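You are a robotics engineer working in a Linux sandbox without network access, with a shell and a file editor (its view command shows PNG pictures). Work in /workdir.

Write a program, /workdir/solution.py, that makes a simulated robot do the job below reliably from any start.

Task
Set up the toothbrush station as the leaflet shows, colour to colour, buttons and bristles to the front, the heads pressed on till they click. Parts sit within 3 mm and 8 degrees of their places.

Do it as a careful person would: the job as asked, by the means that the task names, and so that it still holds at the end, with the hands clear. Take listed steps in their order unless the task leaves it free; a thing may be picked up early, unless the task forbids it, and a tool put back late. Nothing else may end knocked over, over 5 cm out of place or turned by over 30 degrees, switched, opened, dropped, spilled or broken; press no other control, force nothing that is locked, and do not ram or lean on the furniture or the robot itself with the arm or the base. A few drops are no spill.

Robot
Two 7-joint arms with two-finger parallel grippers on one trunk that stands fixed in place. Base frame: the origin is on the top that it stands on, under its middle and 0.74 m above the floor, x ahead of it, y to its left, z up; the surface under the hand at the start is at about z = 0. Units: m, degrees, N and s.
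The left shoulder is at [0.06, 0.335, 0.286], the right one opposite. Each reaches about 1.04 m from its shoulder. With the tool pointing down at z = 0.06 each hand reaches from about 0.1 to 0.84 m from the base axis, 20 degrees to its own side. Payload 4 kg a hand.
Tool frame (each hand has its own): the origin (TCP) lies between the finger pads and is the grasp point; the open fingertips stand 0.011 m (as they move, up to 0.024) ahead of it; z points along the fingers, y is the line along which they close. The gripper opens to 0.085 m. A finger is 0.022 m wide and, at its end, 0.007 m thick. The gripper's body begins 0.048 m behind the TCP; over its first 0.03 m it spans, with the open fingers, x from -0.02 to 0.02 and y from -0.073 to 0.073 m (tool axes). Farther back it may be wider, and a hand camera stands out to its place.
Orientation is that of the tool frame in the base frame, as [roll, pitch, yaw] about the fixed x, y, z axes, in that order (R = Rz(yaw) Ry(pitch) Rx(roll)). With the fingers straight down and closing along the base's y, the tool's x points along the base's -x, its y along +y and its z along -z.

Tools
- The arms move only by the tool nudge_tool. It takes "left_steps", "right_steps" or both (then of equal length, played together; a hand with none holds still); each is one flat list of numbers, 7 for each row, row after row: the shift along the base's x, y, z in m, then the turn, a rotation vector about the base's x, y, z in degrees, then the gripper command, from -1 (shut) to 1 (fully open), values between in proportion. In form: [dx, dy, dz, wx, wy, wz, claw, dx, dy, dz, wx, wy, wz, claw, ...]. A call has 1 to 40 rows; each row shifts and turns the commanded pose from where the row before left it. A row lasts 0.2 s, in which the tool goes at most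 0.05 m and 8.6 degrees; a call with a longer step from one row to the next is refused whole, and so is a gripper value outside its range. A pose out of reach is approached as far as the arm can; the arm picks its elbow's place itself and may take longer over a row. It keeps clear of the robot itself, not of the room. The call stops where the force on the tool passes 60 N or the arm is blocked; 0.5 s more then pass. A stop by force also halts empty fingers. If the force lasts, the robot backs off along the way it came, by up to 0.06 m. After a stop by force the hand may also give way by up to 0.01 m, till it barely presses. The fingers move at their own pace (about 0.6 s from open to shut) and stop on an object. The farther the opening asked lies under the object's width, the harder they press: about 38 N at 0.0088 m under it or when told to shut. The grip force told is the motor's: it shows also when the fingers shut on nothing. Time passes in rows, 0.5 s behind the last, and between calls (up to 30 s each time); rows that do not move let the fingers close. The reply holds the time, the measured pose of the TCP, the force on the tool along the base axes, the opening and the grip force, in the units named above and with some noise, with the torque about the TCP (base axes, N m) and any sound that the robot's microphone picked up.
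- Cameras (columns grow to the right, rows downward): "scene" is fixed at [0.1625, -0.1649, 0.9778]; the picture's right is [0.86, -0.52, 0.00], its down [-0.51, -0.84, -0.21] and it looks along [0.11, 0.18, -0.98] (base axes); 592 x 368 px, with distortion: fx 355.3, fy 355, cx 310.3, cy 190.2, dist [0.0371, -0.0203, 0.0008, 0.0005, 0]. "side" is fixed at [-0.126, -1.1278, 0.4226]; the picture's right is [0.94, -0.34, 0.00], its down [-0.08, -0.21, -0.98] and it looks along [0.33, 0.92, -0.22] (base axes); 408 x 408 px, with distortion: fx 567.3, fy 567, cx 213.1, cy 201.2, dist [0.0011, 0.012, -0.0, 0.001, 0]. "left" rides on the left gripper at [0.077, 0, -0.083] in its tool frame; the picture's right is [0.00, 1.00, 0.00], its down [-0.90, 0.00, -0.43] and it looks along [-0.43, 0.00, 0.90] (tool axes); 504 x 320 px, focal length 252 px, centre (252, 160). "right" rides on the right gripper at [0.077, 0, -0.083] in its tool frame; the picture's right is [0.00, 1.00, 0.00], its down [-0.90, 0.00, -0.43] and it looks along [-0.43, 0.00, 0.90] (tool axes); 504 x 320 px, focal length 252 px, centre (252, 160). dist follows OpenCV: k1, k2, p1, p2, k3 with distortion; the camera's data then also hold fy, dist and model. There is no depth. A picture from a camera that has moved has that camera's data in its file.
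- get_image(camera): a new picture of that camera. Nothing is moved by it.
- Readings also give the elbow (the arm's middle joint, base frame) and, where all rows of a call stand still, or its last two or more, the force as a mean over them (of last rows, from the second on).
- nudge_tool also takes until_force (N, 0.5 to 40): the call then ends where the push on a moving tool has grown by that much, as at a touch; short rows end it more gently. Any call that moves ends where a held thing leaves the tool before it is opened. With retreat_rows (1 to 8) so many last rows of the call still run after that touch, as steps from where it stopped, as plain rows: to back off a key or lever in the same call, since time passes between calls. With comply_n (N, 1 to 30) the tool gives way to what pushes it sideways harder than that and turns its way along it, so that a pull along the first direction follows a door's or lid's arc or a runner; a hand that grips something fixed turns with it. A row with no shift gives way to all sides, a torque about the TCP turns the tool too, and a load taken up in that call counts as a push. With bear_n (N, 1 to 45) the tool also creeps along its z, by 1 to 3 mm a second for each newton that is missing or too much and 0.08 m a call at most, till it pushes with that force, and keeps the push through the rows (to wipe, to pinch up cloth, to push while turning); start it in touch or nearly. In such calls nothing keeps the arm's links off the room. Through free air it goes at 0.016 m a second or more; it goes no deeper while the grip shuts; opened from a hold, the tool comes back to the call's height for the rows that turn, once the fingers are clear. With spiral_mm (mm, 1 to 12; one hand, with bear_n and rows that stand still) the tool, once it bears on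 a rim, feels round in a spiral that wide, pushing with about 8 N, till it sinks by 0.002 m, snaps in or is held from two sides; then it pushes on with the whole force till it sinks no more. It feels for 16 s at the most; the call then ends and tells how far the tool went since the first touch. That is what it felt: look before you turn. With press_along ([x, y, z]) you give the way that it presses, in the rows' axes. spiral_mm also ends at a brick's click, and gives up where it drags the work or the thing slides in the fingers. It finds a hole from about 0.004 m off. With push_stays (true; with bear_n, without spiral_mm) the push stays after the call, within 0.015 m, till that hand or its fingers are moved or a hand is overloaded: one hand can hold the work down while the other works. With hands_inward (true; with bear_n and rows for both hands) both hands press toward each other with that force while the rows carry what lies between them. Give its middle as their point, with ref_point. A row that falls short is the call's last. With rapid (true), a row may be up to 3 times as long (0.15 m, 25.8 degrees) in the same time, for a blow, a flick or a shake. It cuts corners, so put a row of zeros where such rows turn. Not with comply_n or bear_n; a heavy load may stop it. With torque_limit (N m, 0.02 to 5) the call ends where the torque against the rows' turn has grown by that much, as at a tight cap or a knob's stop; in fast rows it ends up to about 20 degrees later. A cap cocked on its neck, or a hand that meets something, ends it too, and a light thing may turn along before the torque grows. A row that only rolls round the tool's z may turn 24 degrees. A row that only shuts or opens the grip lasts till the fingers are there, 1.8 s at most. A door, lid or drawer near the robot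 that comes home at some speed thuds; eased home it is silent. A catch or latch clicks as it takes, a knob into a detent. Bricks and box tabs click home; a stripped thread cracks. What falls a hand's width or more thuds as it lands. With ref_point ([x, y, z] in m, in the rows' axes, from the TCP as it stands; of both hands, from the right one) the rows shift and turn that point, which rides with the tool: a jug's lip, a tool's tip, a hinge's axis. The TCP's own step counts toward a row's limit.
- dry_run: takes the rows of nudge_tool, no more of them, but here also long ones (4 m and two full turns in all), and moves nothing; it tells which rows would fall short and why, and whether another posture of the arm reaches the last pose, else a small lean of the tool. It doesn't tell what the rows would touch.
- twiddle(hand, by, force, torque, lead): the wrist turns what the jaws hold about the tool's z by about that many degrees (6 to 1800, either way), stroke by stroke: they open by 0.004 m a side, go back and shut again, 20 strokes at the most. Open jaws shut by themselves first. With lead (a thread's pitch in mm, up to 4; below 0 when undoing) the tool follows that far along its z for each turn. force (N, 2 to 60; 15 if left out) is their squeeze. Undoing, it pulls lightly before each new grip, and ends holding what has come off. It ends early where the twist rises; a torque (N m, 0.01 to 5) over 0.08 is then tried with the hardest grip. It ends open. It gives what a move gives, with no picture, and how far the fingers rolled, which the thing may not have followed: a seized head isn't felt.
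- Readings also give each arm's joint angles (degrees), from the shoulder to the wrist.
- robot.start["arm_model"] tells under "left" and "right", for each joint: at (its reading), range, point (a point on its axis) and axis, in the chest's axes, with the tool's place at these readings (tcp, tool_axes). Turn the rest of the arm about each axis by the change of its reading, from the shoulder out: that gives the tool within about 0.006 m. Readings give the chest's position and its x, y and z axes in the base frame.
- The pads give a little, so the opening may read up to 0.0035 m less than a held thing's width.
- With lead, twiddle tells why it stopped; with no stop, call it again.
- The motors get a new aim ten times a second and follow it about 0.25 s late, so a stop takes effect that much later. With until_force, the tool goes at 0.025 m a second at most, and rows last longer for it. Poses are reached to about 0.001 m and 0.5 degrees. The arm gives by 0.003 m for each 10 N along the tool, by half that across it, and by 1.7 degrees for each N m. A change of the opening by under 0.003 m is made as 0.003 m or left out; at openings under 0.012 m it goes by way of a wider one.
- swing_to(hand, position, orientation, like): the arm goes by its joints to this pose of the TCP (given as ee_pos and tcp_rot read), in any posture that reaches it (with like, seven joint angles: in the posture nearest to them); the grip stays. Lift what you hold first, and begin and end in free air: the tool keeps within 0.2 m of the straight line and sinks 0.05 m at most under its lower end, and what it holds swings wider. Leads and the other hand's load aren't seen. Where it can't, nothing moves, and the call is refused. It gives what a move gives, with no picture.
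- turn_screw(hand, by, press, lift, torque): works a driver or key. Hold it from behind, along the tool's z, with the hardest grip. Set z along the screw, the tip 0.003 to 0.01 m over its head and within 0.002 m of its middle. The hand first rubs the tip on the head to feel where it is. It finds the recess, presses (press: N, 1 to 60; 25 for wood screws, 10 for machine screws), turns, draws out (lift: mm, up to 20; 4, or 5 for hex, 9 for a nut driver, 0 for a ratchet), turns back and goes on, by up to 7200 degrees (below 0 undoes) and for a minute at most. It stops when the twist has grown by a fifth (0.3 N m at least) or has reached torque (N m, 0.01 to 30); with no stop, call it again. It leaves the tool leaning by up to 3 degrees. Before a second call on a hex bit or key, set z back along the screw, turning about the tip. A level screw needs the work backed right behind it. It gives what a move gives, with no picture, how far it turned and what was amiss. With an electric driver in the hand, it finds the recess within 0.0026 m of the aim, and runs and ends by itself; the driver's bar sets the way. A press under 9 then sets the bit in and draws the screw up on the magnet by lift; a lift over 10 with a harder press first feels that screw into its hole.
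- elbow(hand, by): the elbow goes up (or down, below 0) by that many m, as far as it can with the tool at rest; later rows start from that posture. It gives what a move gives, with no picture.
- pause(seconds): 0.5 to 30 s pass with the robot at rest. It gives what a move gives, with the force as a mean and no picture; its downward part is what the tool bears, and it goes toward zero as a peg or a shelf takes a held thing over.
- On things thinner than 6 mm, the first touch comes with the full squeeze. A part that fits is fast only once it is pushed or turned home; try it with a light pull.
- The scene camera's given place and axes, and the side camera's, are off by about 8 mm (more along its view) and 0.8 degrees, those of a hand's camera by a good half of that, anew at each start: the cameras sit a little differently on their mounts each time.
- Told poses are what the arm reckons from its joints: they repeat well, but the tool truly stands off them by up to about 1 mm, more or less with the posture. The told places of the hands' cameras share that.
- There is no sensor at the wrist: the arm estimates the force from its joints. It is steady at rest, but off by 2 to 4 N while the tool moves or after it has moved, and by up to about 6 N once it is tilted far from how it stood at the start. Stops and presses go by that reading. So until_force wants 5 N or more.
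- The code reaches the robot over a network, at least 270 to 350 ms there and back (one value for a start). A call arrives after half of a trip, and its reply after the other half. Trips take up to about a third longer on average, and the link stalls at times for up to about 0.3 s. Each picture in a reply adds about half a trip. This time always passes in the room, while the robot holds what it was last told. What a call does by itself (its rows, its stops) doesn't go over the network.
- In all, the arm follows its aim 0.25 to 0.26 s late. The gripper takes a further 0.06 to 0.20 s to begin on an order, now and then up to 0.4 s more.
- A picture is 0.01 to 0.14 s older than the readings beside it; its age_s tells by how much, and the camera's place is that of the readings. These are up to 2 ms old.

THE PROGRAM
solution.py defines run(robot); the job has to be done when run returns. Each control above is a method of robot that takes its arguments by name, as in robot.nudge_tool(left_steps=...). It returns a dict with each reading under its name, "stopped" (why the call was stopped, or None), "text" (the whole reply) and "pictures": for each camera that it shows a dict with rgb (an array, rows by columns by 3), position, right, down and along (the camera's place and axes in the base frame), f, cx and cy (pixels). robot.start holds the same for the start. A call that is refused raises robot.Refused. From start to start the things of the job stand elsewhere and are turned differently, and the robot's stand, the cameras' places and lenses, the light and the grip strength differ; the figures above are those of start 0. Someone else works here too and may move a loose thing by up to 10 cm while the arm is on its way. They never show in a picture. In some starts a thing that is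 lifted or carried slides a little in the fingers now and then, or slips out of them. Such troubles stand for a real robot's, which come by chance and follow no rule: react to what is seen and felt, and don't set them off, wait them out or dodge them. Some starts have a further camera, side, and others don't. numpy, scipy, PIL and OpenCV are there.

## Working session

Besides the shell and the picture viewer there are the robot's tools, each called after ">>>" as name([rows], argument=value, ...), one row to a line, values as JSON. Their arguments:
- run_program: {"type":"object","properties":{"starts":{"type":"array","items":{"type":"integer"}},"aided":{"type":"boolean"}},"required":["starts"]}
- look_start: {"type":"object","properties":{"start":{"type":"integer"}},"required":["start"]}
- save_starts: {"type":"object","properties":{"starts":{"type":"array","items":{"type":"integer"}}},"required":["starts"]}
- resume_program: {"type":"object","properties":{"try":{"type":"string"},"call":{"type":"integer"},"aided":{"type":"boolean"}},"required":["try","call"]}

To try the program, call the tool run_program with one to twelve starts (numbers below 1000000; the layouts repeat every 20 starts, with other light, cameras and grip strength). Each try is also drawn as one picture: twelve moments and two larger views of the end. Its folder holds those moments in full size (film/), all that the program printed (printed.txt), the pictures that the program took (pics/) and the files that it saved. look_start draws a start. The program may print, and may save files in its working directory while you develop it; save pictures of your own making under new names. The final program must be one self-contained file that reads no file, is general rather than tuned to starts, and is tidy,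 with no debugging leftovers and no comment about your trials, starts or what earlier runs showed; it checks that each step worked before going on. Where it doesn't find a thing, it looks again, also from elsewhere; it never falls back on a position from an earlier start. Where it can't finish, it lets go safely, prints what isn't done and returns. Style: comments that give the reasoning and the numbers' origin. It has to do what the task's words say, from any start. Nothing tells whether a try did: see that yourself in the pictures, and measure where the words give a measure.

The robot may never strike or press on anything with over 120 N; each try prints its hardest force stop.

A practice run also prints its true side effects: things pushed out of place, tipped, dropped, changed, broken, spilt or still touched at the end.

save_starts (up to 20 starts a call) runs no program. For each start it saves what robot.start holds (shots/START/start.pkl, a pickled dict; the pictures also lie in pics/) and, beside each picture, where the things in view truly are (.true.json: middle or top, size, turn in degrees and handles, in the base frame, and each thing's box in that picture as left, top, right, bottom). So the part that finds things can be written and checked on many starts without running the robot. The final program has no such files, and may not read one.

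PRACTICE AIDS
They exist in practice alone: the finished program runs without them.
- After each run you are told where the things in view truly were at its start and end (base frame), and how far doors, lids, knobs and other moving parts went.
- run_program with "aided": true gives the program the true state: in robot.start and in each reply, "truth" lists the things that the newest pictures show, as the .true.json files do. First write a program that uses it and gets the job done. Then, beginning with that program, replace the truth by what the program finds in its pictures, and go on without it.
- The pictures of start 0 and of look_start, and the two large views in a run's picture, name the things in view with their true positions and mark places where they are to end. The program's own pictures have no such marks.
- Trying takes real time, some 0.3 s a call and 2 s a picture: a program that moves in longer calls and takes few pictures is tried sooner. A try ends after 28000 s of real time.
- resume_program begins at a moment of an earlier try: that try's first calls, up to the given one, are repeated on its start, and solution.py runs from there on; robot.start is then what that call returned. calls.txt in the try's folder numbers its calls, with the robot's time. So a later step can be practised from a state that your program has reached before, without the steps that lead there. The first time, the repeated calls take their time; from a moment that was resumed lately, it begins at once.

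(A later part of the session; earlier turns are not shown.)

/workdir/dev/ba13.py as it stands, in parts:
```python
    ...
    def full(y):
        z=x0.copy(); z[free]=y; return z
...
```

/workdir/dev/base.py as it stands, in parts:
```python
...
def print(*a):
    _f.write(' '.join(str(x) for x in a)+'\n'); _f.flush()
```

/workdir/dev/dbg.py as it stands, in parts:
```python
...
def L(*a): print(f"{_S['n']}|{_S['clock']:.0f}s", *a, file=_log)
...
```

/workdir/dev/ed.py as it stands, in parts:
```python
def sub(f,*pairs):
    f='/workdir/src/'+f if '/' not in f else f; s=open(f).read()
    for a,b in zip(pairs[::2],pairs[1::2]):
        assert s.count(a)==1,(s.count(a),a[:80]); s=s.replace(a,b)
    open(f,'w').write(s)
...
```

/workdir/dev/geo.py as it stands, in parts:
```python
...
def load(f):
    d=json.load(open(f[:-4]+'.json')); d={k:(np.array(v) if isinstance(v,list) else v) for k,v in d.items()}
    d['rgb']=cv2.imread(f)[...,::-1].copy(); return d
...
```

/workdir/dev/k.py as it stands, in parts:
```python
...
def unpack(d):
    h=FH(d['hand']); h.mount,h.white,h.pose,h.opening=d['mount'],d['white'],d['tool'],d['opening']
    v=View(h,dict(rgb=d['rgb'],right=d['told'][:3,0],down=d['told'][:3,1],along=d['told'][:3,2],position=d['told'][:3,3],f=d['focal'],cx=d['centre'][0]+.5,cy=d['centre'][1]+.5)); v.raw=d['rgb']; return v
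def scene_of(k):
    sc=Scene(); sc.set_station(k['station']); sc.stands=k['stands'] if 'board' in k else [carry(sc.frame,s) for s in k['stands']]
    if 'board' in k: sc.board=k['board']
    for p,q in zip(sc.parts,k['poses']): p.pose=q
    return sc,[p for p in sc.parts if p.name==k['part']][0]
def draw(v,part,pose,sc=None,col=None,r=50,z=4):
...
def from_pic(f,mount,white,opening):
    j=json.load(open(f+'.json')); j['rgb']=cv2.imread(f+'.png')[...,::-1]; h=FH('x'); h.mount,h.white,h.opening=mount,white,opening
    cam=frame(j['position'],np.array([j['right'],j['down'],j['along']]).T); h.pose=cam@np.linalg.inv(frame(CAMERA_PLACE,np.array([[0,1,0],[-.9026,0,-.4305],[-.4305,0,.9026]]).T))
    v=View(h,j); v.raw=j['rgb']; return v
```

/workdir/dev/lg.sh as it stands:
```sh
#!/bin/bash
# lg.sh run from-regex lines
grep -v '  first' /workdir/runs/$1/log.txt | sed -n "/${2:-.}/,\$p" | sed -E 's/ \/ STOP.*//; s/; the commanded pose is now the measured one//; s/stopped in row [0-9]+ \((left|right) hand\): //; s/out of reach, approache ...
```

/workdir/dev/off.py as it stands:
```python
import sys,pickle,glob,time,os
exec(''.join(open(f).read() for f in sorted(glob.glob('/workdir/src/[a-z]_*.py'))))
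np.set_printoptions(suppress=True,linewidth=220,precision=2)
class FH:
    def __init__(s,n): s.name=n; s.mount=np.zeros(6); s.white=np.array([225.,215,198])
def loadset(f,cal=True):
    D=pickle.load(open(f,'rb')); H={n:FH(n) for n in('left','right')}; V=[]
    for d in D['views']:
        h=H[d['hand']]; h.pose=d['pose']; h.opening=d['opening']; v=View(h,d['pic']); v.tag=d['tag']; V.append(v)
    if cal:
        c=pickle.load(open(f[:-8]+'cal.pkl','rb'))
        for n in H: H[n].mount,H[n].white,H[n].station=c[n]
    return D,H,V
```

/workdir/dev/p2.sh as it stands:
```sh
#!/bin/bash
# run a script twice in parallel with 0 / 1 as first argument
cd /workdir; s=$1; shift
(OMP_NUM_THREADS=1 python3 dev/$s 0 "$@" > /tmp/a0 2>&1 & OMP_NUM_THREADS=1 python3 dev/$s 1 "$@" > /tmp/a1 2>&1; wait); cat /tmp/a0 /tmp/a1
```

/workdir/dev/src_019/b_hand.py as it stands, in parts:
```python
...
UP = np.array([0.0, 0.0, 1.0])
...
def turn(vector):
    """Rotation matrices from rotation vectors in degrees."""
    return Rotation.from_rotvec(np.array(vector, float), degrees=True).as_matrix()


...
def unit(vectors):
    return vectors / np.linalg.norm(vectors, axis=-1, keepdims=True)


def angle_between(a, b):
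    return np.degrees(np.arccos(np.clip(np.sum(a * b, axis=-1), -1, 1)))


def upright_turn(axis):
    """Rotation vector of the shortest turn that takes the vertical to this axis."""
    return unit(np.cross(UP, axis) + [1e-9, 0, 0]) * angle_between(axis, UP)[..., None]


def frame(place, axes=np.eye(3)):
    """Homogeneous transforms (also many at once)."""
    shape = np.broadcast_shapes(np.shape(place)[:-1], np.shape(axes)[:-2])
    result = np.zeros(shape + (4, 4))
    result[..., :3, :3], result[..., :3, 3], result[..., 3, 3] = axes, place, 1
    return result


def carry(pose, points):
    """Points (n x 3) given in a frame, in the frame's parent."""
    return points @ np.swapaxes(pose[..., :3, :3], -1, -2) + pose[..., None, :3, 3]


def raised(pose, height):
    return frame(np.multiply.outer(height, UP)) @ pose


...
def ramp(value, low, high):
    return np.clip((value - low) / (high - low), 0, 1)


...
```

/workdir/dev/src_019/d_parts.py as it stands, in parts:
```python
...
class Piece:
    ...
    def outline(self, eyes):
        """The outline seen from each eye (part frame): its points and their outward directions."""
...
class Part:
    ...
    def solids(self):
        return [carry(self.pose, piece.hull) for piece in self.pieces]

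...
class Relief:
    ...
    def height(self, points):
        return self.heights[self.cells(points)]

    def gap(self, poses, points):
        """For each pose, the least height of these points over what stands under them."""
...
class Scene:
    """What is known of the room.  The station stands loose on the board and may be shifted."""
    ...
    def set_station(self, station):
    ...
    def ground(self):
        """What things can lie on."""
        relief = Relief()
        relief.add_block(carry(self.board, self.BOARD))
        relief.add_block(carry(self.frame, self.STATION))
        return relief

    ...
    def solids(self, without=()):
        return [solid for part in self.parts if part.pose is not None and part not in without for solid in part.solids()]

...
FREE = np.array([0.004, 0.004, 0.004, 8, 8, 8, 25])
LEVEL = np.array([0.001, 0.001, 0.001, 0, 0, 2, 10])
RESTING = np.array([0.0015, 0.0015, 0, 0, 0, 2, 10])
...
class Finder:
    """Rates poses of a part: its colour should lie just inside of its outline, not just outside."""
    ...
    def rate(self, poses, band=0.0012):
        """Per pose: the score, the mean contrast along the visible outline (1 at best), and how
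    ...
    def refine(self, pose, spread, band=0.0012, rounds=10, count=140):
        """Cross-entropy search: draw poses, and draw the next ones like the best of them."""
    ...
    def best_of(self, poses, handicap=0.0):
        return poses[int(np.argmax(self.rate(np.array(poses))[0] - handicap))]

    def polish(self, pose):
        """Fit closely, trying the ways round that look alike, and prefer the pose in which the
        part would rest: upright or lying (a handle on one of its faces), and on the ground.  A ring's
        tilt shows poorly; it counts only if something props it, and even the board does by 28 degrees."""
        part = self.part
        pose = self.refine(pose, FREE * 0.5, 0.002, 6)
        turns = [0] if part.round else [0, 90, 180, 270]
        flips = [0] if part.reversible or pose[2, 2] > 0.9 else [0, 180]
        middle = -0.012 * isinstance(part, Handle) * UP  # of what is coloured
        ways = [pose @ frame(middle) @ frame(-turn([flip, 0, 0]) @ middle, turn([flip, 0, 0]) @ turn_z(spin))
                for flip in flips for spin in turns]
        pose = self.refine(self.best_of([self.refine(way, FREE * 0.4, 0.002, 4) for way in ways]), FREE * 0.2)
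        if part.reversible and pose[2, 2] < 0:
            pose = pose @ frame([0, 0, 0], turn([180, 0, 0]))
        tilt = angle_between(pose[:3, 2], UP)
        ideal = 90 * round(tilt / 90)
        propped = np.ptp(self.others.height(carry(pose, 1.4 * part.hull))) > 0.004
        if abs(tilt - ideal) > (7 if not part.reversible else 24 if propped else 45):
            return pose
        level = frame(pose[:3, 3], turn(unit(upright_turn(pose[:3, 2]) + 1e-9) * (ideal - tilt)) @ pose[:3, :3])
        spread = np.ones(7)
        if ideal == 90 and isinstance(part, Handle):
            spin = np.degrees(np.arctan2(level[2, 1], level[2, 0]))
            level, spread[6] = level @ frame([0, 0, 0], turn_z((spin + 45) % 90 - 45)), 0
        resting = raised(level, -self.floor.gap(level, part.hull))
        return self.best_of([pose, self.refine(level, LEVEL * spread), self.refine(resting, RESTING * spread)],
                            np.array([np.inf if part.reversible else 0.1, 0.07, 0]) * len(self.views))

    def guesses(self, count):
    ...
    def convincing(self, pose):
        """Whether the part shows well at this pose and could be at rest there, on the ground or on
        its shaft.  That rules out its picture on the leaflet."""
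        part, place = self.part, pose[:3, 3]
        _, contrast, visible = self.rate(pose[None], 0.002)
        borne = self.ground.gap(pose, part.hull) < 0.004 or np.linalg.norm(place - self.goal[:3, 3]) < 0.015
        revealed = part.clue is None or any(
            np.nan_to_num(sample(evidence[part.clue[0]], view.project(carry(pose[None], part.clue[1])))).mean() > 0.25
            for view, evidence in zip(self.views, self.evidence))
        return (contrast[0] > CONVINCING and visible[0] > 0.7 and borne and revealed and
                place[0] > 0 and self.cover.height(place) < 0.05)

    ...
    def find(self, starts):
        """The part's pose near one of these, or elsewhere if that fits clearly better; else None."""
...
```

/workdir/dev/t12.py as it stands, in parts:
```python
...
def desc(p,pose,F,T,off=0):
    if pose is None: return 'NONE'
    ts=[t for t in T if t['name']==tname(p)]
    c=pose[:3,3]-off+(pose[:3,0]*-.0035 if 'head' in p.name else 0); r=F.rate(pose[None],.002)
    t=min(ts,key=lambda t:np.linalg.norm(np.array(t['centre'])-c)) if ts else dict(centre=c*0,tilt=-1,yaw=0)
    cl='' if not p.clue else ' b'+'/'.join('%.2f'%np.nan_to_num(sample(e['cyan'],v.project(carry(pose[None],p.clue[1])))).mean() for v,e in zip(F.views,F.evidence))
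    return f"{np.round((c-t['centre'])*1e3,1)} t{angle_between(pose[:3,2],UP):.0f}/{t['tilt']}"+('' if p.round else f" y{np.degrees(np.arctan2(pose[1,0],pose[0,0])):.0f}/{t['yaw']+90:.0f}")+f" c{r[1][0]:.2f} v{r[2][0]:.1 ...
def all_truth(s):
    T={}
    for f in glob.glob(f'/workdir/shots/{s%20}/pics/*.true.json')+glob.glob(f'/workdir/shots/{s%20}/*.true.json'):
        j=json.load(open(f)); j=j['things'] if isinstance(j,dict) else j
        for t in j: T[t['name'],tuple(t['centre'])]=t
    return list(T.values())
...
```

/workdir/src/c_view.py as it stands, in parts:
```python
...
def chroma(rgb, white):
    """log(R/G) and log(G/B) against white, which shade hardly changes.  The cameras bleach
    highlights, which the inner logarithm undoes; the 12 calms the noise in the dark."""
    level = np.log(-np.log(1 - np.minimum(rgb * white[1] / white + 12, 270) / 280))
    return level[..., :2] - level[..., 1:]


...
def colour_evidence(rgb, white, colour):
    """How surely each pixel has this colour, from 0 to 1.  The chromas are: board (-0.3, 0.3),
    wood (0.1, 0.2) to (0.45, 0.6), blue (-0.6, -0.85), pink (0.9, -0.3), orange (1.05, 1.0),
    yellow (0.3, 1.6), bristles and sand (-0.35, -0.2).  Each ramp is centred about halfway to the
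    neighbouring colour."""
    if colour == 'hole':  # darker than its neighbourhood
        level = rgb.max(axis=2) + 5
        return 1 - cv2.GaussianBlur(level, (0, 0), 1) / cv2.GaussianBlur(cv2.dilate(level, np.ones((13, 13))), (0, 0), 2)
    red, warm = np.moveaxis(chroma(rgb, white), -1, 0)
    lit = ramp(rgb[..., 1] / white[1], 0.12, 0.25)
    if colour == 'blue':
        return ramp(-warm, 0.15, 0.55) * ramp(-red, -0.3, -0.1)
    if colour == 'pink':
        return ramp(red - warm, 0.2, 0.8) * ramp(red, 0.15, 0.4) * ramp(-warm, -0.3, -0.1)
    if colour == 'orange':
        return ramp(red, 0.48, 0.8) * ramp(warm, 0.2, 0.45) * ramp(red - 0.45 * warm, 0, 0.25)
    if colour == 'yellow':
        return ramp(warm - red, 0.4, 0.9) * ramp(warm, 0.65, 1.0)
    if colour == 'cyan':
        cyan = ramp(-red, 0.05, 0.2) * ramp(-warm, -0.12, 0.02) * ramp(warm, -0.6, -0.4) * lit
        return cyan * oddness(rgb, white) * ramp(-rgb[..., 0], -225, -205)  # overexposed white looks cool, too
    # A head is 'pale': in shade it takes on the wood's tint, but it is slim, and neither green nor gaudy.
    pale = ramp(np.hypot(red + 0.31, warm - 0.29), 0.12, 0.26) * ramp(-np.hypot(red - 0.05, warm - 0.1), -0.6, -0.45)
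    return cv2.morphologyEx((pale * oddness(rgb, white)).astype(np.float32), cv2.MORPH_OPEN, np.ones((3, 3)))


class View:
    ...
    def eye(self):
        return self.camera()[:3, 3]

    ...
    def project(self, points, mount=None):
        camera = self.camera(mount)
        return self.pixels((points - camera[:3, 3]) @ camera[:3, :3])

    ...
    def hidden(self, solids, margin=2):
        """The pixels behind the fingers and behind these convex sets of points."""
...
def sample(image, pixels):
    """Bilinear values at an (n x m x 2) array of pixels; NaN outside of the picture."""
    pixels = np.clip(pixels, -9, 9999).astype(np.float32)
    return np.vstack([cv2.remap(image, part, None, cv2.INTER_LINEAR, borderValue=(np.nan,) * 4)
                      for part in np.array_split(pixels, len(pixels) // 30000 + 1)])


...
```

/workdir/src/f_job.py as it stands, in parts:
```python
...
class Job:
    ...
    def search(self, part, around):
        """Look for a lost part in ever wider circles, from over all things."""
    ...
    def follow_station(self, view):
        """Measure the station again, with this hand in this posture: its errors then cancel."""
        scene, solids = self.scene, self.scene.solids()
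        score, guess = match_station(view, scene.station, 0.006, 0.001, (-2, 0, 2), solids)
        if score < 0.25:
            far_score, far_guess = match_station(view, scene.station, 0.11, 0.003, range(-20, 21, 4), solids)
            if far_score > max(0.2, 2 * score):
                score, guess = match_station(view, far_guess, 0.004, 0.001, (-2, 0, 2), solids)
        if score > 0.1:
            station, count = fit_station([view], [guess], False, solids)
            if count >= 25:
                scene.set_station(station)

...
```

```bash
cd /workdir; sed -i 's/if far_score > max(0.2, 2 \* score):/if far_score > max(0.4, 2 * score):/' src/f_job.py; dev/lg.sh 019_start59 'find pink ring' 22 150; echo; dev/lg.sh 019_start51 'find pink ring' 8 150; echo;  dev/lg.sh 019_start47 'find sand' 8 150; echo; dev/lg.sh 019_start46 'find sand' 9 150; grep -h '  first' runs/019_start{59,47,46}/log.txt | grep 'None\|timer' | cut -c1-140; grep -h -B3 'search HEAD blue' runs/019_start{47,46}/log.txt | cut -c1-140
```

```text
116|295s find pink ring l [206 47 9] t90 err[-0.3 -1.0 0.2] Tt90 y96.0 c0.89 v2.0
116|295s plan r hold0 final lean 37>55 yaw 364 cost 1.6 stop 8
123|318s   ~moved pink brush ring [197 43 9] by 10 t90
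123|318s ! nudge_tool the held thing left the tool
124|319s ! SETBACK the fingers closed on nothing
132|333s find pink ring r [197 43 9] t90 err[-0.4 0.1 0.5] Tt90 y74.0 c0.87 v2.0
132|333s plan r hold0 ASIDE [350 155 18] t90 lean 4>4 yaw 163 cost 0.1 stop 0
138|350s grasp w18.0 F30 [198 44 9] t90 err[1.1 -0.1 0.5] Tt90 y71.0
149|372s find pink ring r [349 155 17] t90 err[-0.5 0.7 -1.5] Tt90 y72.0 c0.99 v2.0
149|372s plan r hold0 ASIDE [325 230 13] t180 lean 41>50 yaw 163 cost 1.4 stop 8
155|391s grasp w18.0 F35 [350 155 17] t90 err[-0.5 0.0 -2.5] Tt90 y73.0
169|428s find pink ring l [328 226 15] t0 err[0.5 -0.4 1.1] Tt180 y-159.0 c1.00 v2.0
169|428s plan l hold0 final lean 10>10 yaw 128 cost 0.0 stop 0
175|444s grasp w18.0 F34 [327 225 15] t0 err[0.2 -0.6 1.1] Tt179 y-159.0
177|450s load [351 -56 192] t0 err[0.6 -0.4 1.6] Tt180 y-165.0 S [350.7 -20.6] 0.2
179|456s insert off [0.6 -0.5 1.8] F [0 -0 3]
188|472s find orange ring l [195 118 4] t0 err[0.2 -0.5 -0.5] Tt0 y-50.0 c1.00 v2.0
188|472s plan r hold0 final lean 0>0 yaw 167 cost 0.1 stop 0
195|490s grasp w18.7 F42 [196 120 4] t0 err[0.9 -0.0 -0.5] Tt0 y-49.0
196|492s ! nudge_tool the held thing left the tool
196|492s ! move failed right [0.20 0.12 0.09 0.26 0.25 166.50] [0.35 -0.00 0.21 0.08 0.29 165.22] [58 38 -23 98 19 47 -103]
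197|493s ! SETBACK it slipped out of the fingers

120|293s find pink ring l [160 86 7] t26 err[0.2 0.3 2.2] Tt0 y-87.0 c0.97 v2.0
120|293s plan l hold0 final lean 16>20 yaw 150 cost 1.5 stop 0
126|308s   ~moved pink brush ring [159 95 5] by 9 t0
127|309s ! SETBACK the fingers closed on nothing
137|328s find pink ring l [159 94 6] t0 err[-0.5 -0.6 1.1] Tt0 y-136.0 c0.99 v2.0
137|328s plan r hold0 final lean 10>10 yaw 361 cost 1.2 stop 0
145|352s grasp w18.7 F32 [158 95 6] t0 err[-0.6 -0.2 1.1] Tt0 y-136.0
147|358s load [300 -6 191] t0 err[-0.4 0.9 1.3] Tt0 y-166.0 S [299.7 30.0] 0.4

274|682s find sand timer r [173 -194 12] t90 err[0.6 0.2 -0.0] Tt90 y90.0 c0.71 v2.0
274|682s plan l hold0 ASIDE [300 155 21] t90 lean 20>20 yaw 178 cost 0.3 stop 0
281|706s grasp w23.6 F35 [172 -193 12] t90 err[0.1 0.5 -0.0] Tt90 y91.0
293|734s find sand timer l [300 153 21] t90 err[0.3 -0.3 -0.1] Tt90 y91.0 c0.77 v1.9
293|734s plan r hold0 final lean 26>65 yaw 179 cost 0.9 stop 0
300|756s grasp w24.0 F34 [300 153 21] t90 err[-0.7 -1.3 -0.1] Tt90 y89.0
304|771s load [349 -103 91] t0 err[0.0 -0.4 0.9] Tt2 y93.0 S [349.2 -20.1] 0.1
306|777s insert off [0.1 0.5 1.4] F [1 -1 1]

288|718s find sand timer r [132 -273 12] t90 err[0.5 -1.0 -0.2] Tt90 y90.0 c0.62 v2.0
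298|748s find sand timer r [133 -274 11] t90 err[1.0 -1.7 -1.1] Tt90 y90.0 c0.67 v1.9
298|748s plan r hold1 ASIDE [251 -321 21] t90 lean 35>35 yaw 179 cost 1.5 stop 0
303|764s grasp w23.8 F39 [133 -273 11] t90 err[0.9 -1.0 -1.1] Tt90 y90.0
315|794s find sand timer r [251 -322 21] t90 err[0.8 -1.6 -0.0] Tt90 y30.0 c0.81 v1.9
315|794s plan r hold0 ASIDE [275 129 47] t0 lean 42>50 yaw 304 cost 1.4 stop 0
321|812s grasp w24.1 F40 [251 -322 21] t90 err[1.5 0.1 -0.0] Tt90 y32.0
322|817s ! nudge_tool the held thing left the tool
322|817s ! move failed right [0.15 -0.07 0.11 -14.06 4.35 308.21] [0.29 0.12 0.10 35.34 35.42 315.06] [84 25 17 122 -8 49 66]
33|73s   first sand timer None
34|77s   first sand timer [171 -194 12] t90 err[-1.2 0.4 -0.0] true t90 y90.0
33|72s   first sand timer [131 -274 17] t80 err[-1.1 -2.2 4.8] true t90 y90.0
232|585s   nudge_tool heard: snap
232|585s press off [4.1 2.2 -0.6] F [1 -2 0]
241|603s find HEAD blue handle r None 
248|618s ! search HEAD blue handle [415 -305 44] t0 y4 err[-0.7 0.2 -0.0] true t0 y-90.0
--
242|596s press off [2.8 1.3 -5.7] F [1 0 2]
251|615s find HEAD blue handle r None 
251|615s ! changed sand timer [186 -290 28] t118 err[53.6 -17.9 15.9] true t90 y90.0 was [131 -274 17]
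257|628s ! search HEAD blue handle [366 -407 44] t0 y7 err[0.5 -2.0 -0.0] true t0 y-90.0
```

```bash
cd /workdir; cat > dev/t27.py <<'EOF'
exec(open('/workdir/dev/k.py').read())
rows=[]
for r in ('019_start47','019_start46'):
    K=[k for k in pickle.load(open(f'/workdir/runs/{r}/keep.pkl','rb')) if k['kind']=='find' and k['part']=='head for the blue handle']
    k=K[0]; sc,p=scene_of(k); V=[unpack(v) for v in k['views']]; F=Finder(sc,p,V); pose=k['starts'][0]
    q=F.polish(F.refine(pose,FREE*.7,.003,5)); print(r,pose[:3,3]*1e3,q[:3,3]*1e3,q[:3,2],F.rate(q[None],.002),F.convincing(q),[np.nan_to_num(sample(e['cyan'],v.project(carry(q[None],p.clue[1])))).mean() for v,e in zip(V,F.evidence)],sc.ground().gap(q,p.hull))
    rows.append(np.hstack([draw(v,p,q,col=c,z=2) for v in V for c in(None,'pale','cyan')]))
K=[k for k in pickle.load(open(f'/workdir/runs/019_start59/keep.pkl','rb')) if k['kind']=='find']
row=[]
for k in K:
    sc,p=scene_of(k); V=[unpack(v) for v in k['views']]; p=sc.timer; F=Finder(sc,p,V); q=F.search()
    if q is not None and np.linalg.norm(q[:3,3]-[.195,-.142,.038])>.01 and len(row)<6 and 'timer' not in k['part']:
        print(k['part'],q[:3,3]*1e3,F.rate(q[None],.002)); v=max(V,key=lambda v:Finder(sc,p,[v]).rate(q[None],.002)[0][0]); row+=[draw(v,p,q,col=c,z=2) for c in(None,'yellow')]
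rows.append(np.hstack((row+[row[0]*0]*6)[:6]))
cv2.imwrite('/workdir/dev/m.png',np.vstack(rows))
EOF
OMP_NUM_THREADS=1 python3 dev/t27.py
```

```text
019_start47 [ 414.22 -303.83   44.  ] [ 414.91 -304.5    44.  ] [0. 0. 1.] (array([1.05]), array([0.86]), array([2.])) False [np.float32(0.22753713), np.float32(0.20915811)] 0.0
019_start46 [ 367.2  -404.73   44.  ] [ 366.86 -406.63   44.  ] [-0.  0.  1.] (array([0.82]), array([0.79]), array([1.89])) False [np.float32(0.07218619), np.float32(0.23478724)] 0.0
pink handle [ 144.26 -145.19   33.7 ] (array([0.51]), array([0.85]), array([1.]))
orange handle [ 140.84 -156.56   30.47] (array([0.54]), array([0.88]), array([1.]))
pink ring [ 197.21 -111.67   27.42] (array([0.35]), array([0.69]), array([1.]))
```

View /workdir/dev/m.png

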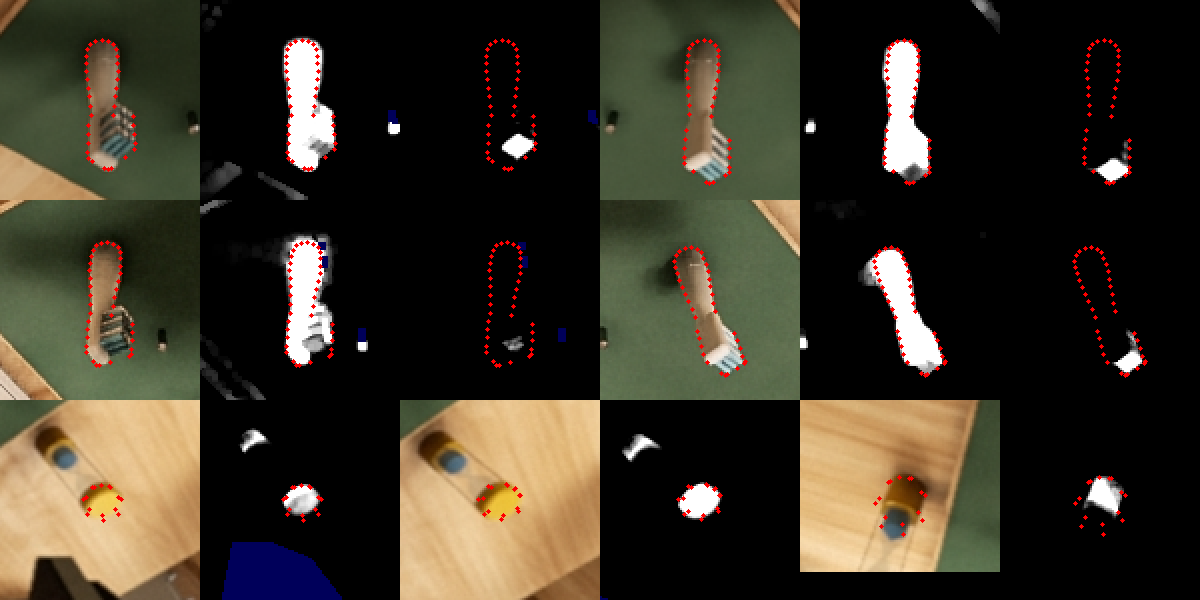

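```bash
cd /workdir; cat dev/t17.py; cat > dev/t28.py <<'EOF'
exec(open('/workdir/dev/k.py').read())
import matplotlib; 
EOF
python3 -c "import matplotlib" 2>&1 | tail -1
cat > dev/t28.py <<'EOF'
exec(open('/workdir/dev/k.py').read())
I=[];O=[]
for r in sorted(glob.glob('/workdir/runs/01[469]_*/keep.pkl')):
    for k in pickle.load(open(r,'rb')):
        if k['kind']!='find' or 'timer' not in k['part']: continue
        sc,p=scene_of(k); V=[unpack(v) for v in k['views']]; F=Finder(sc,p,V); q=F.polish(F.refine(k['starts'][0],FREE*.7,.003,5))
        t=[t for t in k['truth'] if 'timer' in t['name']]
        if not t or np.linalg.norm(q[:3,3]-t[0]['centre'])>.003 or F.on if 0 else (not t or np.linalg.norm(q[:3,3]-t[0]['centre'])>.003 or q[2,3]>.05): continue
        for v in V:
            c=np.dstack([chroma(v.rgb,v.hand.white),v.rgb[...,1]/v.hand.white[1]]).astype(np.float32); c[v.hidden(sc.solids([p]))]=np.nan; eye=carry(np.linalg.inv(q),v.eye[None])
            for pc in p.pieces[:2]:
                a,n=pc.outline(eye)
                for L,w in((I,-.0025),(O,.0025)): L.append(sample(c,v.project(carry(q,a+w*n)))[0])
I,O=np.vstack(I),np.vstack(O); im=np.full((520,900,3),255,np.uint8)
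for x0,f in((0,lambda P:P[:,2]>.4),(450,lambda P:P[:,2]<=.4)):
  for g in np.arange(-.5,2.3,.5): cv2.line(im,(x0,int(420-g*180)),(x0+440,int(420-g*180)),(200,)*3); cv2.line(im,(int(x0+150+g*180),0),(int(x0+150+g*180),520),(200,)*3) if g<1.6 else 0
  for P,col in((O,(200,0,0)),(I,(0,0,230))):
    for a,b,_ in P[np.isfinite(P).all(1)&f(P)]: cv2.circle(im,(int(x0+150+a*180),int(420-b*180)),1,col,-1)
cv2.imwrite('/workdir/dev/m.png',im); print(len(I))
EOF
OMP_NUM_THREADS=1 python3 dev/t28.py
```

```text
exec(open('/workdir/dev/t12.py').read().split("if __name__")[0])
n=0
for d in sys.argv[3:]:
    K=[k for k in pickle.load(open(f'runs/{d}/keep.pkl','rb')) if k['kind']=='find' and re.search(sys.argv[2],k['part'])]
    for i,k in enumerate(K):
        n+=1
        if n%2!=int(sys.argv[1]): continue
        sc,p=scene_of(k); V=[unpack(d) for d in k['views']]; F=Finder(sc,p,V); pose=F.find(k['starts'])
        print(d[4:],i,p.name[:6],desc(p,pose,F,k['truth']),flush=True)
ModuleNotFoundError: No module named 'matplotlib'
1824
```

View /workdir/dev/m.png

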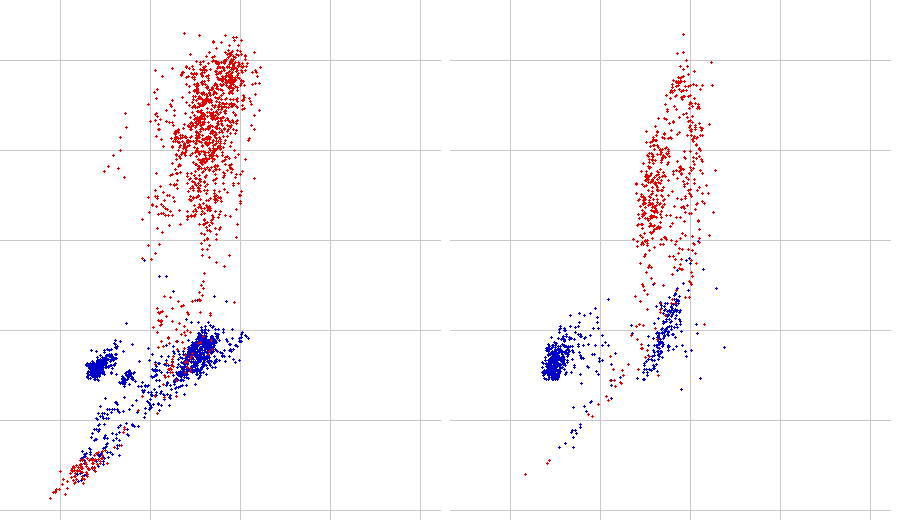

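```bash
cd /workdir; cat > /tmp/e4.py <<'EOF'
exec(open('/workdir/dev/ed.py').read())
sub('c_view.py',"ramp(warm - red, 0.4, 0.9) * ramp(warm, 0.65, 1.0)","ramp(warm - red, 0.25, 0.55) * ramp(warm, 0.65, 1.0)")
sub('d_parts.py',
"""        part would rest: upright or lying (a handle on one of its faces), and on the ground.  A ring's
        tilt shows poorly; it counts only if something props it, and even the board does by 28 degrees.\"\"\"""",
"""        part would rest: upright or lying (a handle on one of its faces), and on the ground.  A tilt
        counts only if something props it.  A ring's shows poorly, and even the board tilts it by 28 degrees.\"\"\"""",
"""        propped = np.ptp(self.others.height(carry(pose, 1.4 * part.hull))) > 0.004
        if abs(tilt - ideal) > (7 if not part.reversible else 24 if propped else 45):
            return pose
""","""        around = part.skin[::3] + 0.004 * unit(part.skin[::3])
        propped = np.ptp(self.others.height(carry(pose, around))) > 0.004
        if propped and abs(tilt - ideal) > (24 if part.reversible else 7):
            return pose
""",
"""        return self.best_of([pose, self.refine(level, LEVEL * spread), self.refine(resting, RESTING * spread)],
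                            np.array([np.inf if part.reversible else 0.1, 0.07, 0]) * len(self.views))
""","""        handicap = [np.inf if part.reversible or abs(tilt - ideal) > 10 else 0.1, 0.07, 0]
        return self.best_of([pose, self.refine(level, LEVEL * spread), self.refine(resting, RESTING * spread)],
                            np.array(handicap) * len(self.views))
""",
"""        revealed = part.clue is None or any(
            np.nan_to_num(sample(evidence[part.clue[0]], view.project(carry(pose[None], part.clue[1])))).mean() > 0.25
            for view, evidence in zip(self.views, self.evidence))
""","""        clear = contrast[0] > 0.7 and visible[0] > 1.4  # then a trace of the clue will do
        revealed = part.clue is None or (0.05 if clear else 0.2) < max(
            np.nan_to_num(sample(evidence[part.clue[0]], view.project(carry(pose[None], part.clue[1])))).mean()
            for view, evidence in zip(self.views, self.evidence))
""")
EOF
python3 /tmp/e4.py; cat dev/t12.py; cat dev/t13.py
```

```text
# first sightings
exec(open('/workdir/dev/k.py').read())
import re
def tname(p): return 'sonic brush head' if 'head' in p.name else 'sand timer' if 'timer' in p.name else p.name.replace(' ',' brush ')
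def desc(p,pose,F,T,off=0):
    if pose is None: return 'NONE'
    ts=[t for t in T if t['name']==tname(p)]
    c=pose[:3,3]-off+(pose[:3,0]*-.0035 if 'head' in p.name else 0); r=F.rate(pose[None],.002)
    t=min(ts,key=lambda t:np.linalg.norm(np.array(t['centre'])-c)) if ts else dict(centre=c*0,tilt=-1,yaw=0)
    cl='' if not p.clue else ' b'+'/'.join('%.2f'%np.nan_to_num(sample(e['cyan'],v.project(carry(pose[None],p.clue[1])))).mean() for v,e in zip(F.views,F.evidence))
    return f"{np.round((c-t['centre'])*1e3,1)} t{angle_between(pose[:3,2],UP):.0f}/{t['tilt']}"+('' if p.round else f" y{np.degrees(np.arctan2(pose[1,0],pose[0,0])):.0f}/{t['yaw']+90:.0f}")+f" c{r[1][0]:.2f} v{r[2][0]:.1f}"+cl
def all_truth(s):
    T={}
    for f in glob.glob(f'/workdir/shots/{s%20}/pics/*.true.json')+glob.glob(f'/workdir/shots/{s%20}/*.true.json'):
        j=json.load(open(f)); j=j['things'] if isinstance(j,dict) else j
        for t in j: T[t['name'],tuple(t['centre'])]=t
    return list(T.values())
def first_sets():
    for f in sorted(glob.glob('/workdir/runs/011_*/data.pkl')):
        D,H,V=loadset(f); yield f[14:-9],[V[i] for i in(0,1,3,6,7,9)],(H['left'].station+H['right'].station)/2,D['truth']
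    for d in sorted(glob.glob('/workdir/runs/014_*')):
        l=[x for x in open(d+'/log.txt') if 'bearings' in x][0]; st,ml,wl,mr,wr=[np.array(x.split(),float) for x in re.findall(r'\[([^\]]*)\]',l)]
        fs=[f[:-5] for f in sorted(glob.glob(d+'/pics/*.json')) if not re.search('000_|true',f)][:12]
        yield d[14:],[from_pic(fs[i],*((mr/1e3,wr) if i<6 else (ml/1e3,wl)),.085) for i in (0,1,2,4,6,7,8,10)],st,all_truth(int(d.split('start')[1]))
if __name__=='__main__':
  for n,(name,V,st,T) in enumerate(first_sets()):
    if n%2!=int(sys.argv[1]): continue
    sc=Scene(); sc.set_station(st); print(name,'station',[round(match_station(v,st,.004,.001,(0,))[0],2) for v in V])
    for p in sc.parts:
        t0=time.time(); F=Finder(sc,p,V); p.pose=F.search(); s=desc(p,p.pose,F,T)
        e=999 if p.pose is None else np.abs(np.array(s[1:s.index(']')].split(),float)).max()
        if 'head' in p.name or e>2.5: print('  ',p.name[:8],s,f'{time.time()-t0:.1f}s',flush=True)
exec(open('/workdir/dev/t12.py').read().split("if __name__")[0])
n=0
for s in (0,8,3,10):
    K=[k for k in pickle.load(open(f'runs/014_start{s}/keep.pkl','rb')) if k['kind']=='find' and 'head' in k['part']]
    for i,k in enumerate(K):
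        n+=1
        if n%4!=int(sys.argv[1]): continue
        sc,p=scene_of(k); V=[unpack(d) for d in k['views']]
        on=[t for t in k['truth'] if 'head' in t['name'] and t['centre'][2]>.15]
        for h in sc.heads: h.pose=None
        for t in on:
            h=Head(sc.handles[0],sc.rings[0]); h.pose=frame(np.array(t['centre'])+[.0035,0,0]); sc.parts.append(h)
        out=[]
        for h in sc.heads+[None]:
            if h is None:
                h=Head(sc.handles[0],sc.rings[0]); sc.parts.append(h)
            F=Finder(sc,h,V); h.pose=F.search()
            if h.pose is None: break
            d=desc(h,h.pose,F,k['truth']); e=np.abs(np.array(d[1:d.index(']')].split(),float)).max()
            out.append(('' if e<2.5 else '**'+str((h.pose[:3,3]*1e3).round()))+d if e>=2.5 or h.pose[2,2]<.99 else 'ok%d'%(h.pose[2,3]*1e3))
        print(s,i,len([t for t in k['truth'] if 'head' in t['name']]),' | '.join(out),flush=True)
```

```bash
cd /workdir; cat > dev/t29.py <<'EOF'
exec(open('/workdir/dev/t12.py').read().split("if __name__")[0])
def err(s): return 999 if s=='NONE' else np.abs(np.array(s[1:s.index(']')].split(),float)).max()
mode=sys.argv[2]; n=0; cnt=0
for d in sorted(sum([glob.glob('/workdir/runs/'+g) for g in sys.argv[3:]],[]))[int(sys.argv[1])::2]:
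    name=d.split('/')[-1][4:]; T0=all_truth(int(d.split('start')[1]))
    if not os.path.exists(d+'/keep.pkl'): continue
    if mode=='first':
        l=[x for x in open(d+'/log.txt') if 'bearings' in x][0]; st,ml,wl,mr,wr=[np.array(x.split(),float) for x in re.findall(r'\[([^\]]*)\]',l)]
        fs=[f[:-5] for f in sorted(glob.glob(d+'/pics/*.json')) if not re.search('000_|true',f)][:12]
        V=[from_pic(fs[i],*((mr/1e3,wr) if i<6 else (ml/1e3,wl)),.085) for i in (0,1,2,4,6,7,8,10)]; sc=Scene(); sc.set_station(st)
        for p in sc.parts:
            F=Finder(sc,p,V); p.pose=F.search(); s=desc(p,p.pose,F,T0); cnt+=1
            if err(s)>2.5 or 'timer' in p.name: print(name,p.name,s,flush=True)
        continue
    for i,k in enumerate(k for k in pickle.load(open(d+'/keep.pkl','rb')) if k['kind']=='find'):
        sc,p=scene_of(k); V=[unpack(v) for v in k['views']]; cnt+=1
        if mode=='find':
            F=Finder(sc,p,V); s=desc(p,F.find(k['starts']),F,k['truth']); m=re.search(r't(\d+)/(\d+)',s)
            if err(s)>1.8 or 'timer' in p.name or min(abs(int(m[1])-int(m[2])),abs(180-int(m[1])-int(m[2])))>4: print(name,i,p.name,s,flush=True)
        elif i%3==0:
            for q in (sc.rings[i//3%3],sc.heads[i//3%3],sc.timer):
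                known=q.pose; F=Finder(sc,q,V); r=F.search()
                if r is not None and (known is None or np.linalg.norm(r[:3,3]-known[:3,3])>.012): print(name,i,q.name,(r[:3,3]*1e3).round(),desc(q,r,F,T0),flush=True)
print('of',cnt)
EOF
time dev/p2.sh t29.py first '01[469]_*' | cut -c1-120; time dev/p2.sh t29.py find '01[69]_*' | cut -c1-120
```

```text
start0 sand timer [ 0.   0.4 -0. ] t0/0 c0.63 v6.2
start3 sand timer [ 0.3 -0.5 -0. ] t0/0 c0.69 v3.0
start3 sand timer [ 0.3 -0.6 -0. ] t0/0 c0.67 v3.0
start42 orange handle [ 0.6 -2.8 -0. ] t0/0 y1/0 c0.70 v1.7
start42 head for the blue handle [-0.6 -2.6 -0. ] t0/0 y-4/0 c0.63 v2.8 b0.45/0.49/0.00/0.00/0.00/0.24/0.00/0.00
start42 sand timer [-1.5 -0.4 -0. ] t90/90 c0.74 v5.0
start47 sand timer [-1.6  0.5 -0.1] t90/90 c0.79 v6.0
start51 sand timer [-1.3  0.  -0. ] t90/90 c0.80 v5.2
of 60
start10 sand timer [ 1.   0.6 -0.2] t90/90 c0.80 v3.0
start8 sand timer [-0.1 -0.3 -0. ] t90/90 c0.85 v5.6
start8 sand timer [-0.4 -0.6 -0. ] t90/90 c0.84 v5.5
start46 blue ring [ 0.9 -3.2  4.2] t90/0 c0.76 v2.6
start46 sand timer [-1.2 -1.9  4.3] t81/90 c0.69 v5.1
start59 sand timer [ 0.3 -0.2 -0. ] t0/0 c0.59 v5.7
of 50
start3 12 sand timer [ 0.4 -0.1 -0. ] t0/0 c0.79 v2.0
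start3 13 sand timer [-0.3 -0.9  0. ] t0/0 c0.79 v1.4
start42 12 sand timer [ 1.  -1.1 -0.3] t90/90 c0.77 v2.0
start42 13 sand timer [ 0.2 -0.9 -0. ] t0/0 c0.74 v1.4
start47 15 sand timer [ 0.7  0.3 -0. ] t90/90 c0.77 v2.0
start47 16 sand timer [ 0.1 -0.3 -0. ] t90/90 c0.80 v1.9
start47 17 sand timer [-0.9 -0.2  0. ] t0/0 c0.79 v1.4
start51 6 pink ring [0.2 0.3 2.2] t26/0 c0.97 v2.0
start51 15 sand timer [-1.2  0.2 -0.2] t90/90 c0.80 v2.0
start51 16 sand timer [-1.4  1.1 -0.2] t90/90 c0.81 v1.9
start51 17 sand timer [-1.  -0.6 -0. ] t0/0 c0.75 v1.4
of 64
start8 12 sand timer [ 0.6 -1.1 -0.4] t90/90 c0.77 v1.9
start8 13 sand timer [ 0.8 -1.   1.8] t90/90 c0.88 v2.0
start8 14 sand timer [ 0.6 -1.4  0. ] t0/0 c0.83 v1.4
start46 4 blue handle [-1.4 -1.  -2. ] t0/0 y5/0 c0.92 v1.5
start46 11 head for the orange handle [ 0.6 -2.2 -0. ] t0/0 y-1/0 c0.77 v1.9 b0.16/0.28
start46 13 head for the blue handle [ 1.2 -2.1  0. ] t0/0 y-0/0 c0.77 v1.9 b0.20/0.26
start46 14 sand timer [-0.2 -0.9 -2.2] t90/90 c0.77 v2.0
start46 15 sand timer [ 0.9 -1.5 -0.4] t90/90 c0.73 v1.9
start46 16 sand timer [ 0.9 -1.5 -0.2] t90/90 c0.85 v1.8
start59 16 sand timer NONE
start59 17 sand timer [-0.1  0.5 -2. ] t0/0 c0.78 v2.0
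start59 18 sand timer [-0.2 -0.3 -0. ] t0/0 c0.72 v1.4
of 51
real	4m27.564s
user	8m21.802s
sys	0m1.956s

real	1m39.272s
user	3m1.695s
sys	0m1.565s
```

```bash
cd /workdir; time dev/p2.sh t29.py ph '01[69]_*' | cut -c1-150
```

```text
start42 3 sand timer [ 158. -120.   39.] [32.  11.3 27.1] t150/90 c0.55 v1.0
start42 9 sand timer [ 180. -162.   27.] [ 54.2 -31.3  15.3] t102/90 c0.54 v0.8
start51 3 sand timer [176. -53.  37.] [52.   3.  25.4] t48/90 c0.88 v1.0
of 64
start59 3 sand timer [ 196. -142.   38.] [ 1.5 -0.1 -0. ] t0/0 c0.51 v1.0
start59 6 head for the blue handle [ 204. -153.   12.] [-208.3   30.8  -28.3] t106/0 y46/0 c0.54 v1.0 b0.00/0.88
start59 15 sand timer [ 73. -42.  22.] [-121.7  100.1  -16.1] t108/0 c0.87 v0.8
start59 18 sand timer [350. -80.  63.] [155.1  62.2  25.5] t46/0 c0.85 v0.9
of 51
real	1m2.458s
user	1m59.948s
sys	0m1.074s
```

```bash
cd /workdir; cat > dev/t30.py <<'EOF'
exec(open('/workdir/dev/t12.py').read().split("if __name__")[0])
for d in sorted(glob.glob('/workdir/runs/01[469]_*/keep.pkl'))[int(sys.argv[1])::2]:
    for i,k in enumerate(k for k in pickle.load(open(d,'rb')) if k['kind']=='find' and 'ring' in k['part']):
        if i>4: break
        sc,p=scene_of(k); V=[unpack(v) for v in k['views']]; F=Finder(sc,p,V); pose=F.refine(k['starts'][0],FREE*.7,.003,5)
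        pose=F.refine(F.refine(pose,FREE*.5,.002,6),FREE*.2)
        if pose[2,2]<0: pose=pose@frame([0,0,0],turn([180,0,0]))
        tilt=angle_between(pose[:3,2],UP); ideal=90*round(tilt/90)
        around=p.skin[::3]+.004*unit(p.skin[::3]); propped=np.ptp(F.others.height(carry(pose,around)))>.004
        level=frame(pose[:3,3],turn(unit(upright_turn(pose[:3,2])+1e-9)*(ideal-tilt))@pose[:3,:3]); rest=raised(level,-F.floor.gap(level,p.hull))
        c=[pose,F.refine(level,LEVEL),F.refine(rest,RESTING)]
        if propped or abs(tilt-ideal)>14: print(d[18:26],i,propped,desc(p,pose,F,k['truth']),F.rate(np.array(c))[0],np.array(c)[:,2,3]*1e3,flush=True)
EOF
dev/p2.sh t30.py | cut -c1-150
```

```text
start3/k 1 False [ 0.4 -0.7  0.3] t15/0 c1.00 v2.0 [1.92 1.89 1.81] [14.32 14.5  13.5 ]
start3/k 2 False [1.2 0.7 0.7] t22/0 c0.95 v1.8 [1.65 1.55 1.54] [5.73 4.94 4.5 ]
start3/k 2 False [1.4 0.4 0. ] t16/0 c0.97 v2.0 [1.8  1.48 1.48] [5.01 4.46 4.5 ]
start47/ 3 True [ 0.2  0.1 -0.1] t47/50 c0.98 v1.9 [1.9  0.99 0.84] [ 9.85 11.41  9.4 ]
start10/ 0 True [-0.1  1.  -0.4] t10/0 c0.88 v2.0 [1.56 1.5  1.5 ] [4.56 4.46 4.5 ]
start10/ 1 True [0.4 0.4 0.6] t83/90 c0.77 v2.0 [1.13 1.03 1.01] [9.64 8.88 9.45]
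start10/ 2 True [0.7 0.1 0.7] t86/90 c0.87 v2.0 [1.11 1.03 1.03] [9.69 9.67 9.37]
start10/ 3 True [0.6 0.4 0.7] t86/90 c0.82 v2.0 [1.04 0.98 0.96] [9.69 9.8  9.38]
start10/ 4 True [0.6 0.6 1.1] t86/90 c0.84 v2.0 [1.03 0.97 0.97] [10.06  9.35  9.41]
start46/ 1 True [-1.  -1.  -0.2] t8/0 c0.99 v2.0 [1.62 1.59 1.56] [13.8  14.02 13.5 ]
start51/ 0 True [0.2 0.3 2.2] t26/0 c0.97 v2.0 [1.64 1.66 0.21] [ 7.2   6.43 13.5 ]
start51/ 1 True [-0.3 -0.3  1.1] t22/0 c0.99 v2.0 [1.71 1.66 1.5 ] [6.11 6.07 4.5 ]
start51/ 2 False [-1.   0.   0.1] t17/0 c0.97 v1.8 [1.91 1.79 1.78] [14.08 13.98 13.5 ]
start51/ 3 False [ 0.4 -0.1  0.2] t18/0 c0.93 v1.8 [1.57 1.48 1.48] [5.19 5.   4.5 ]
```

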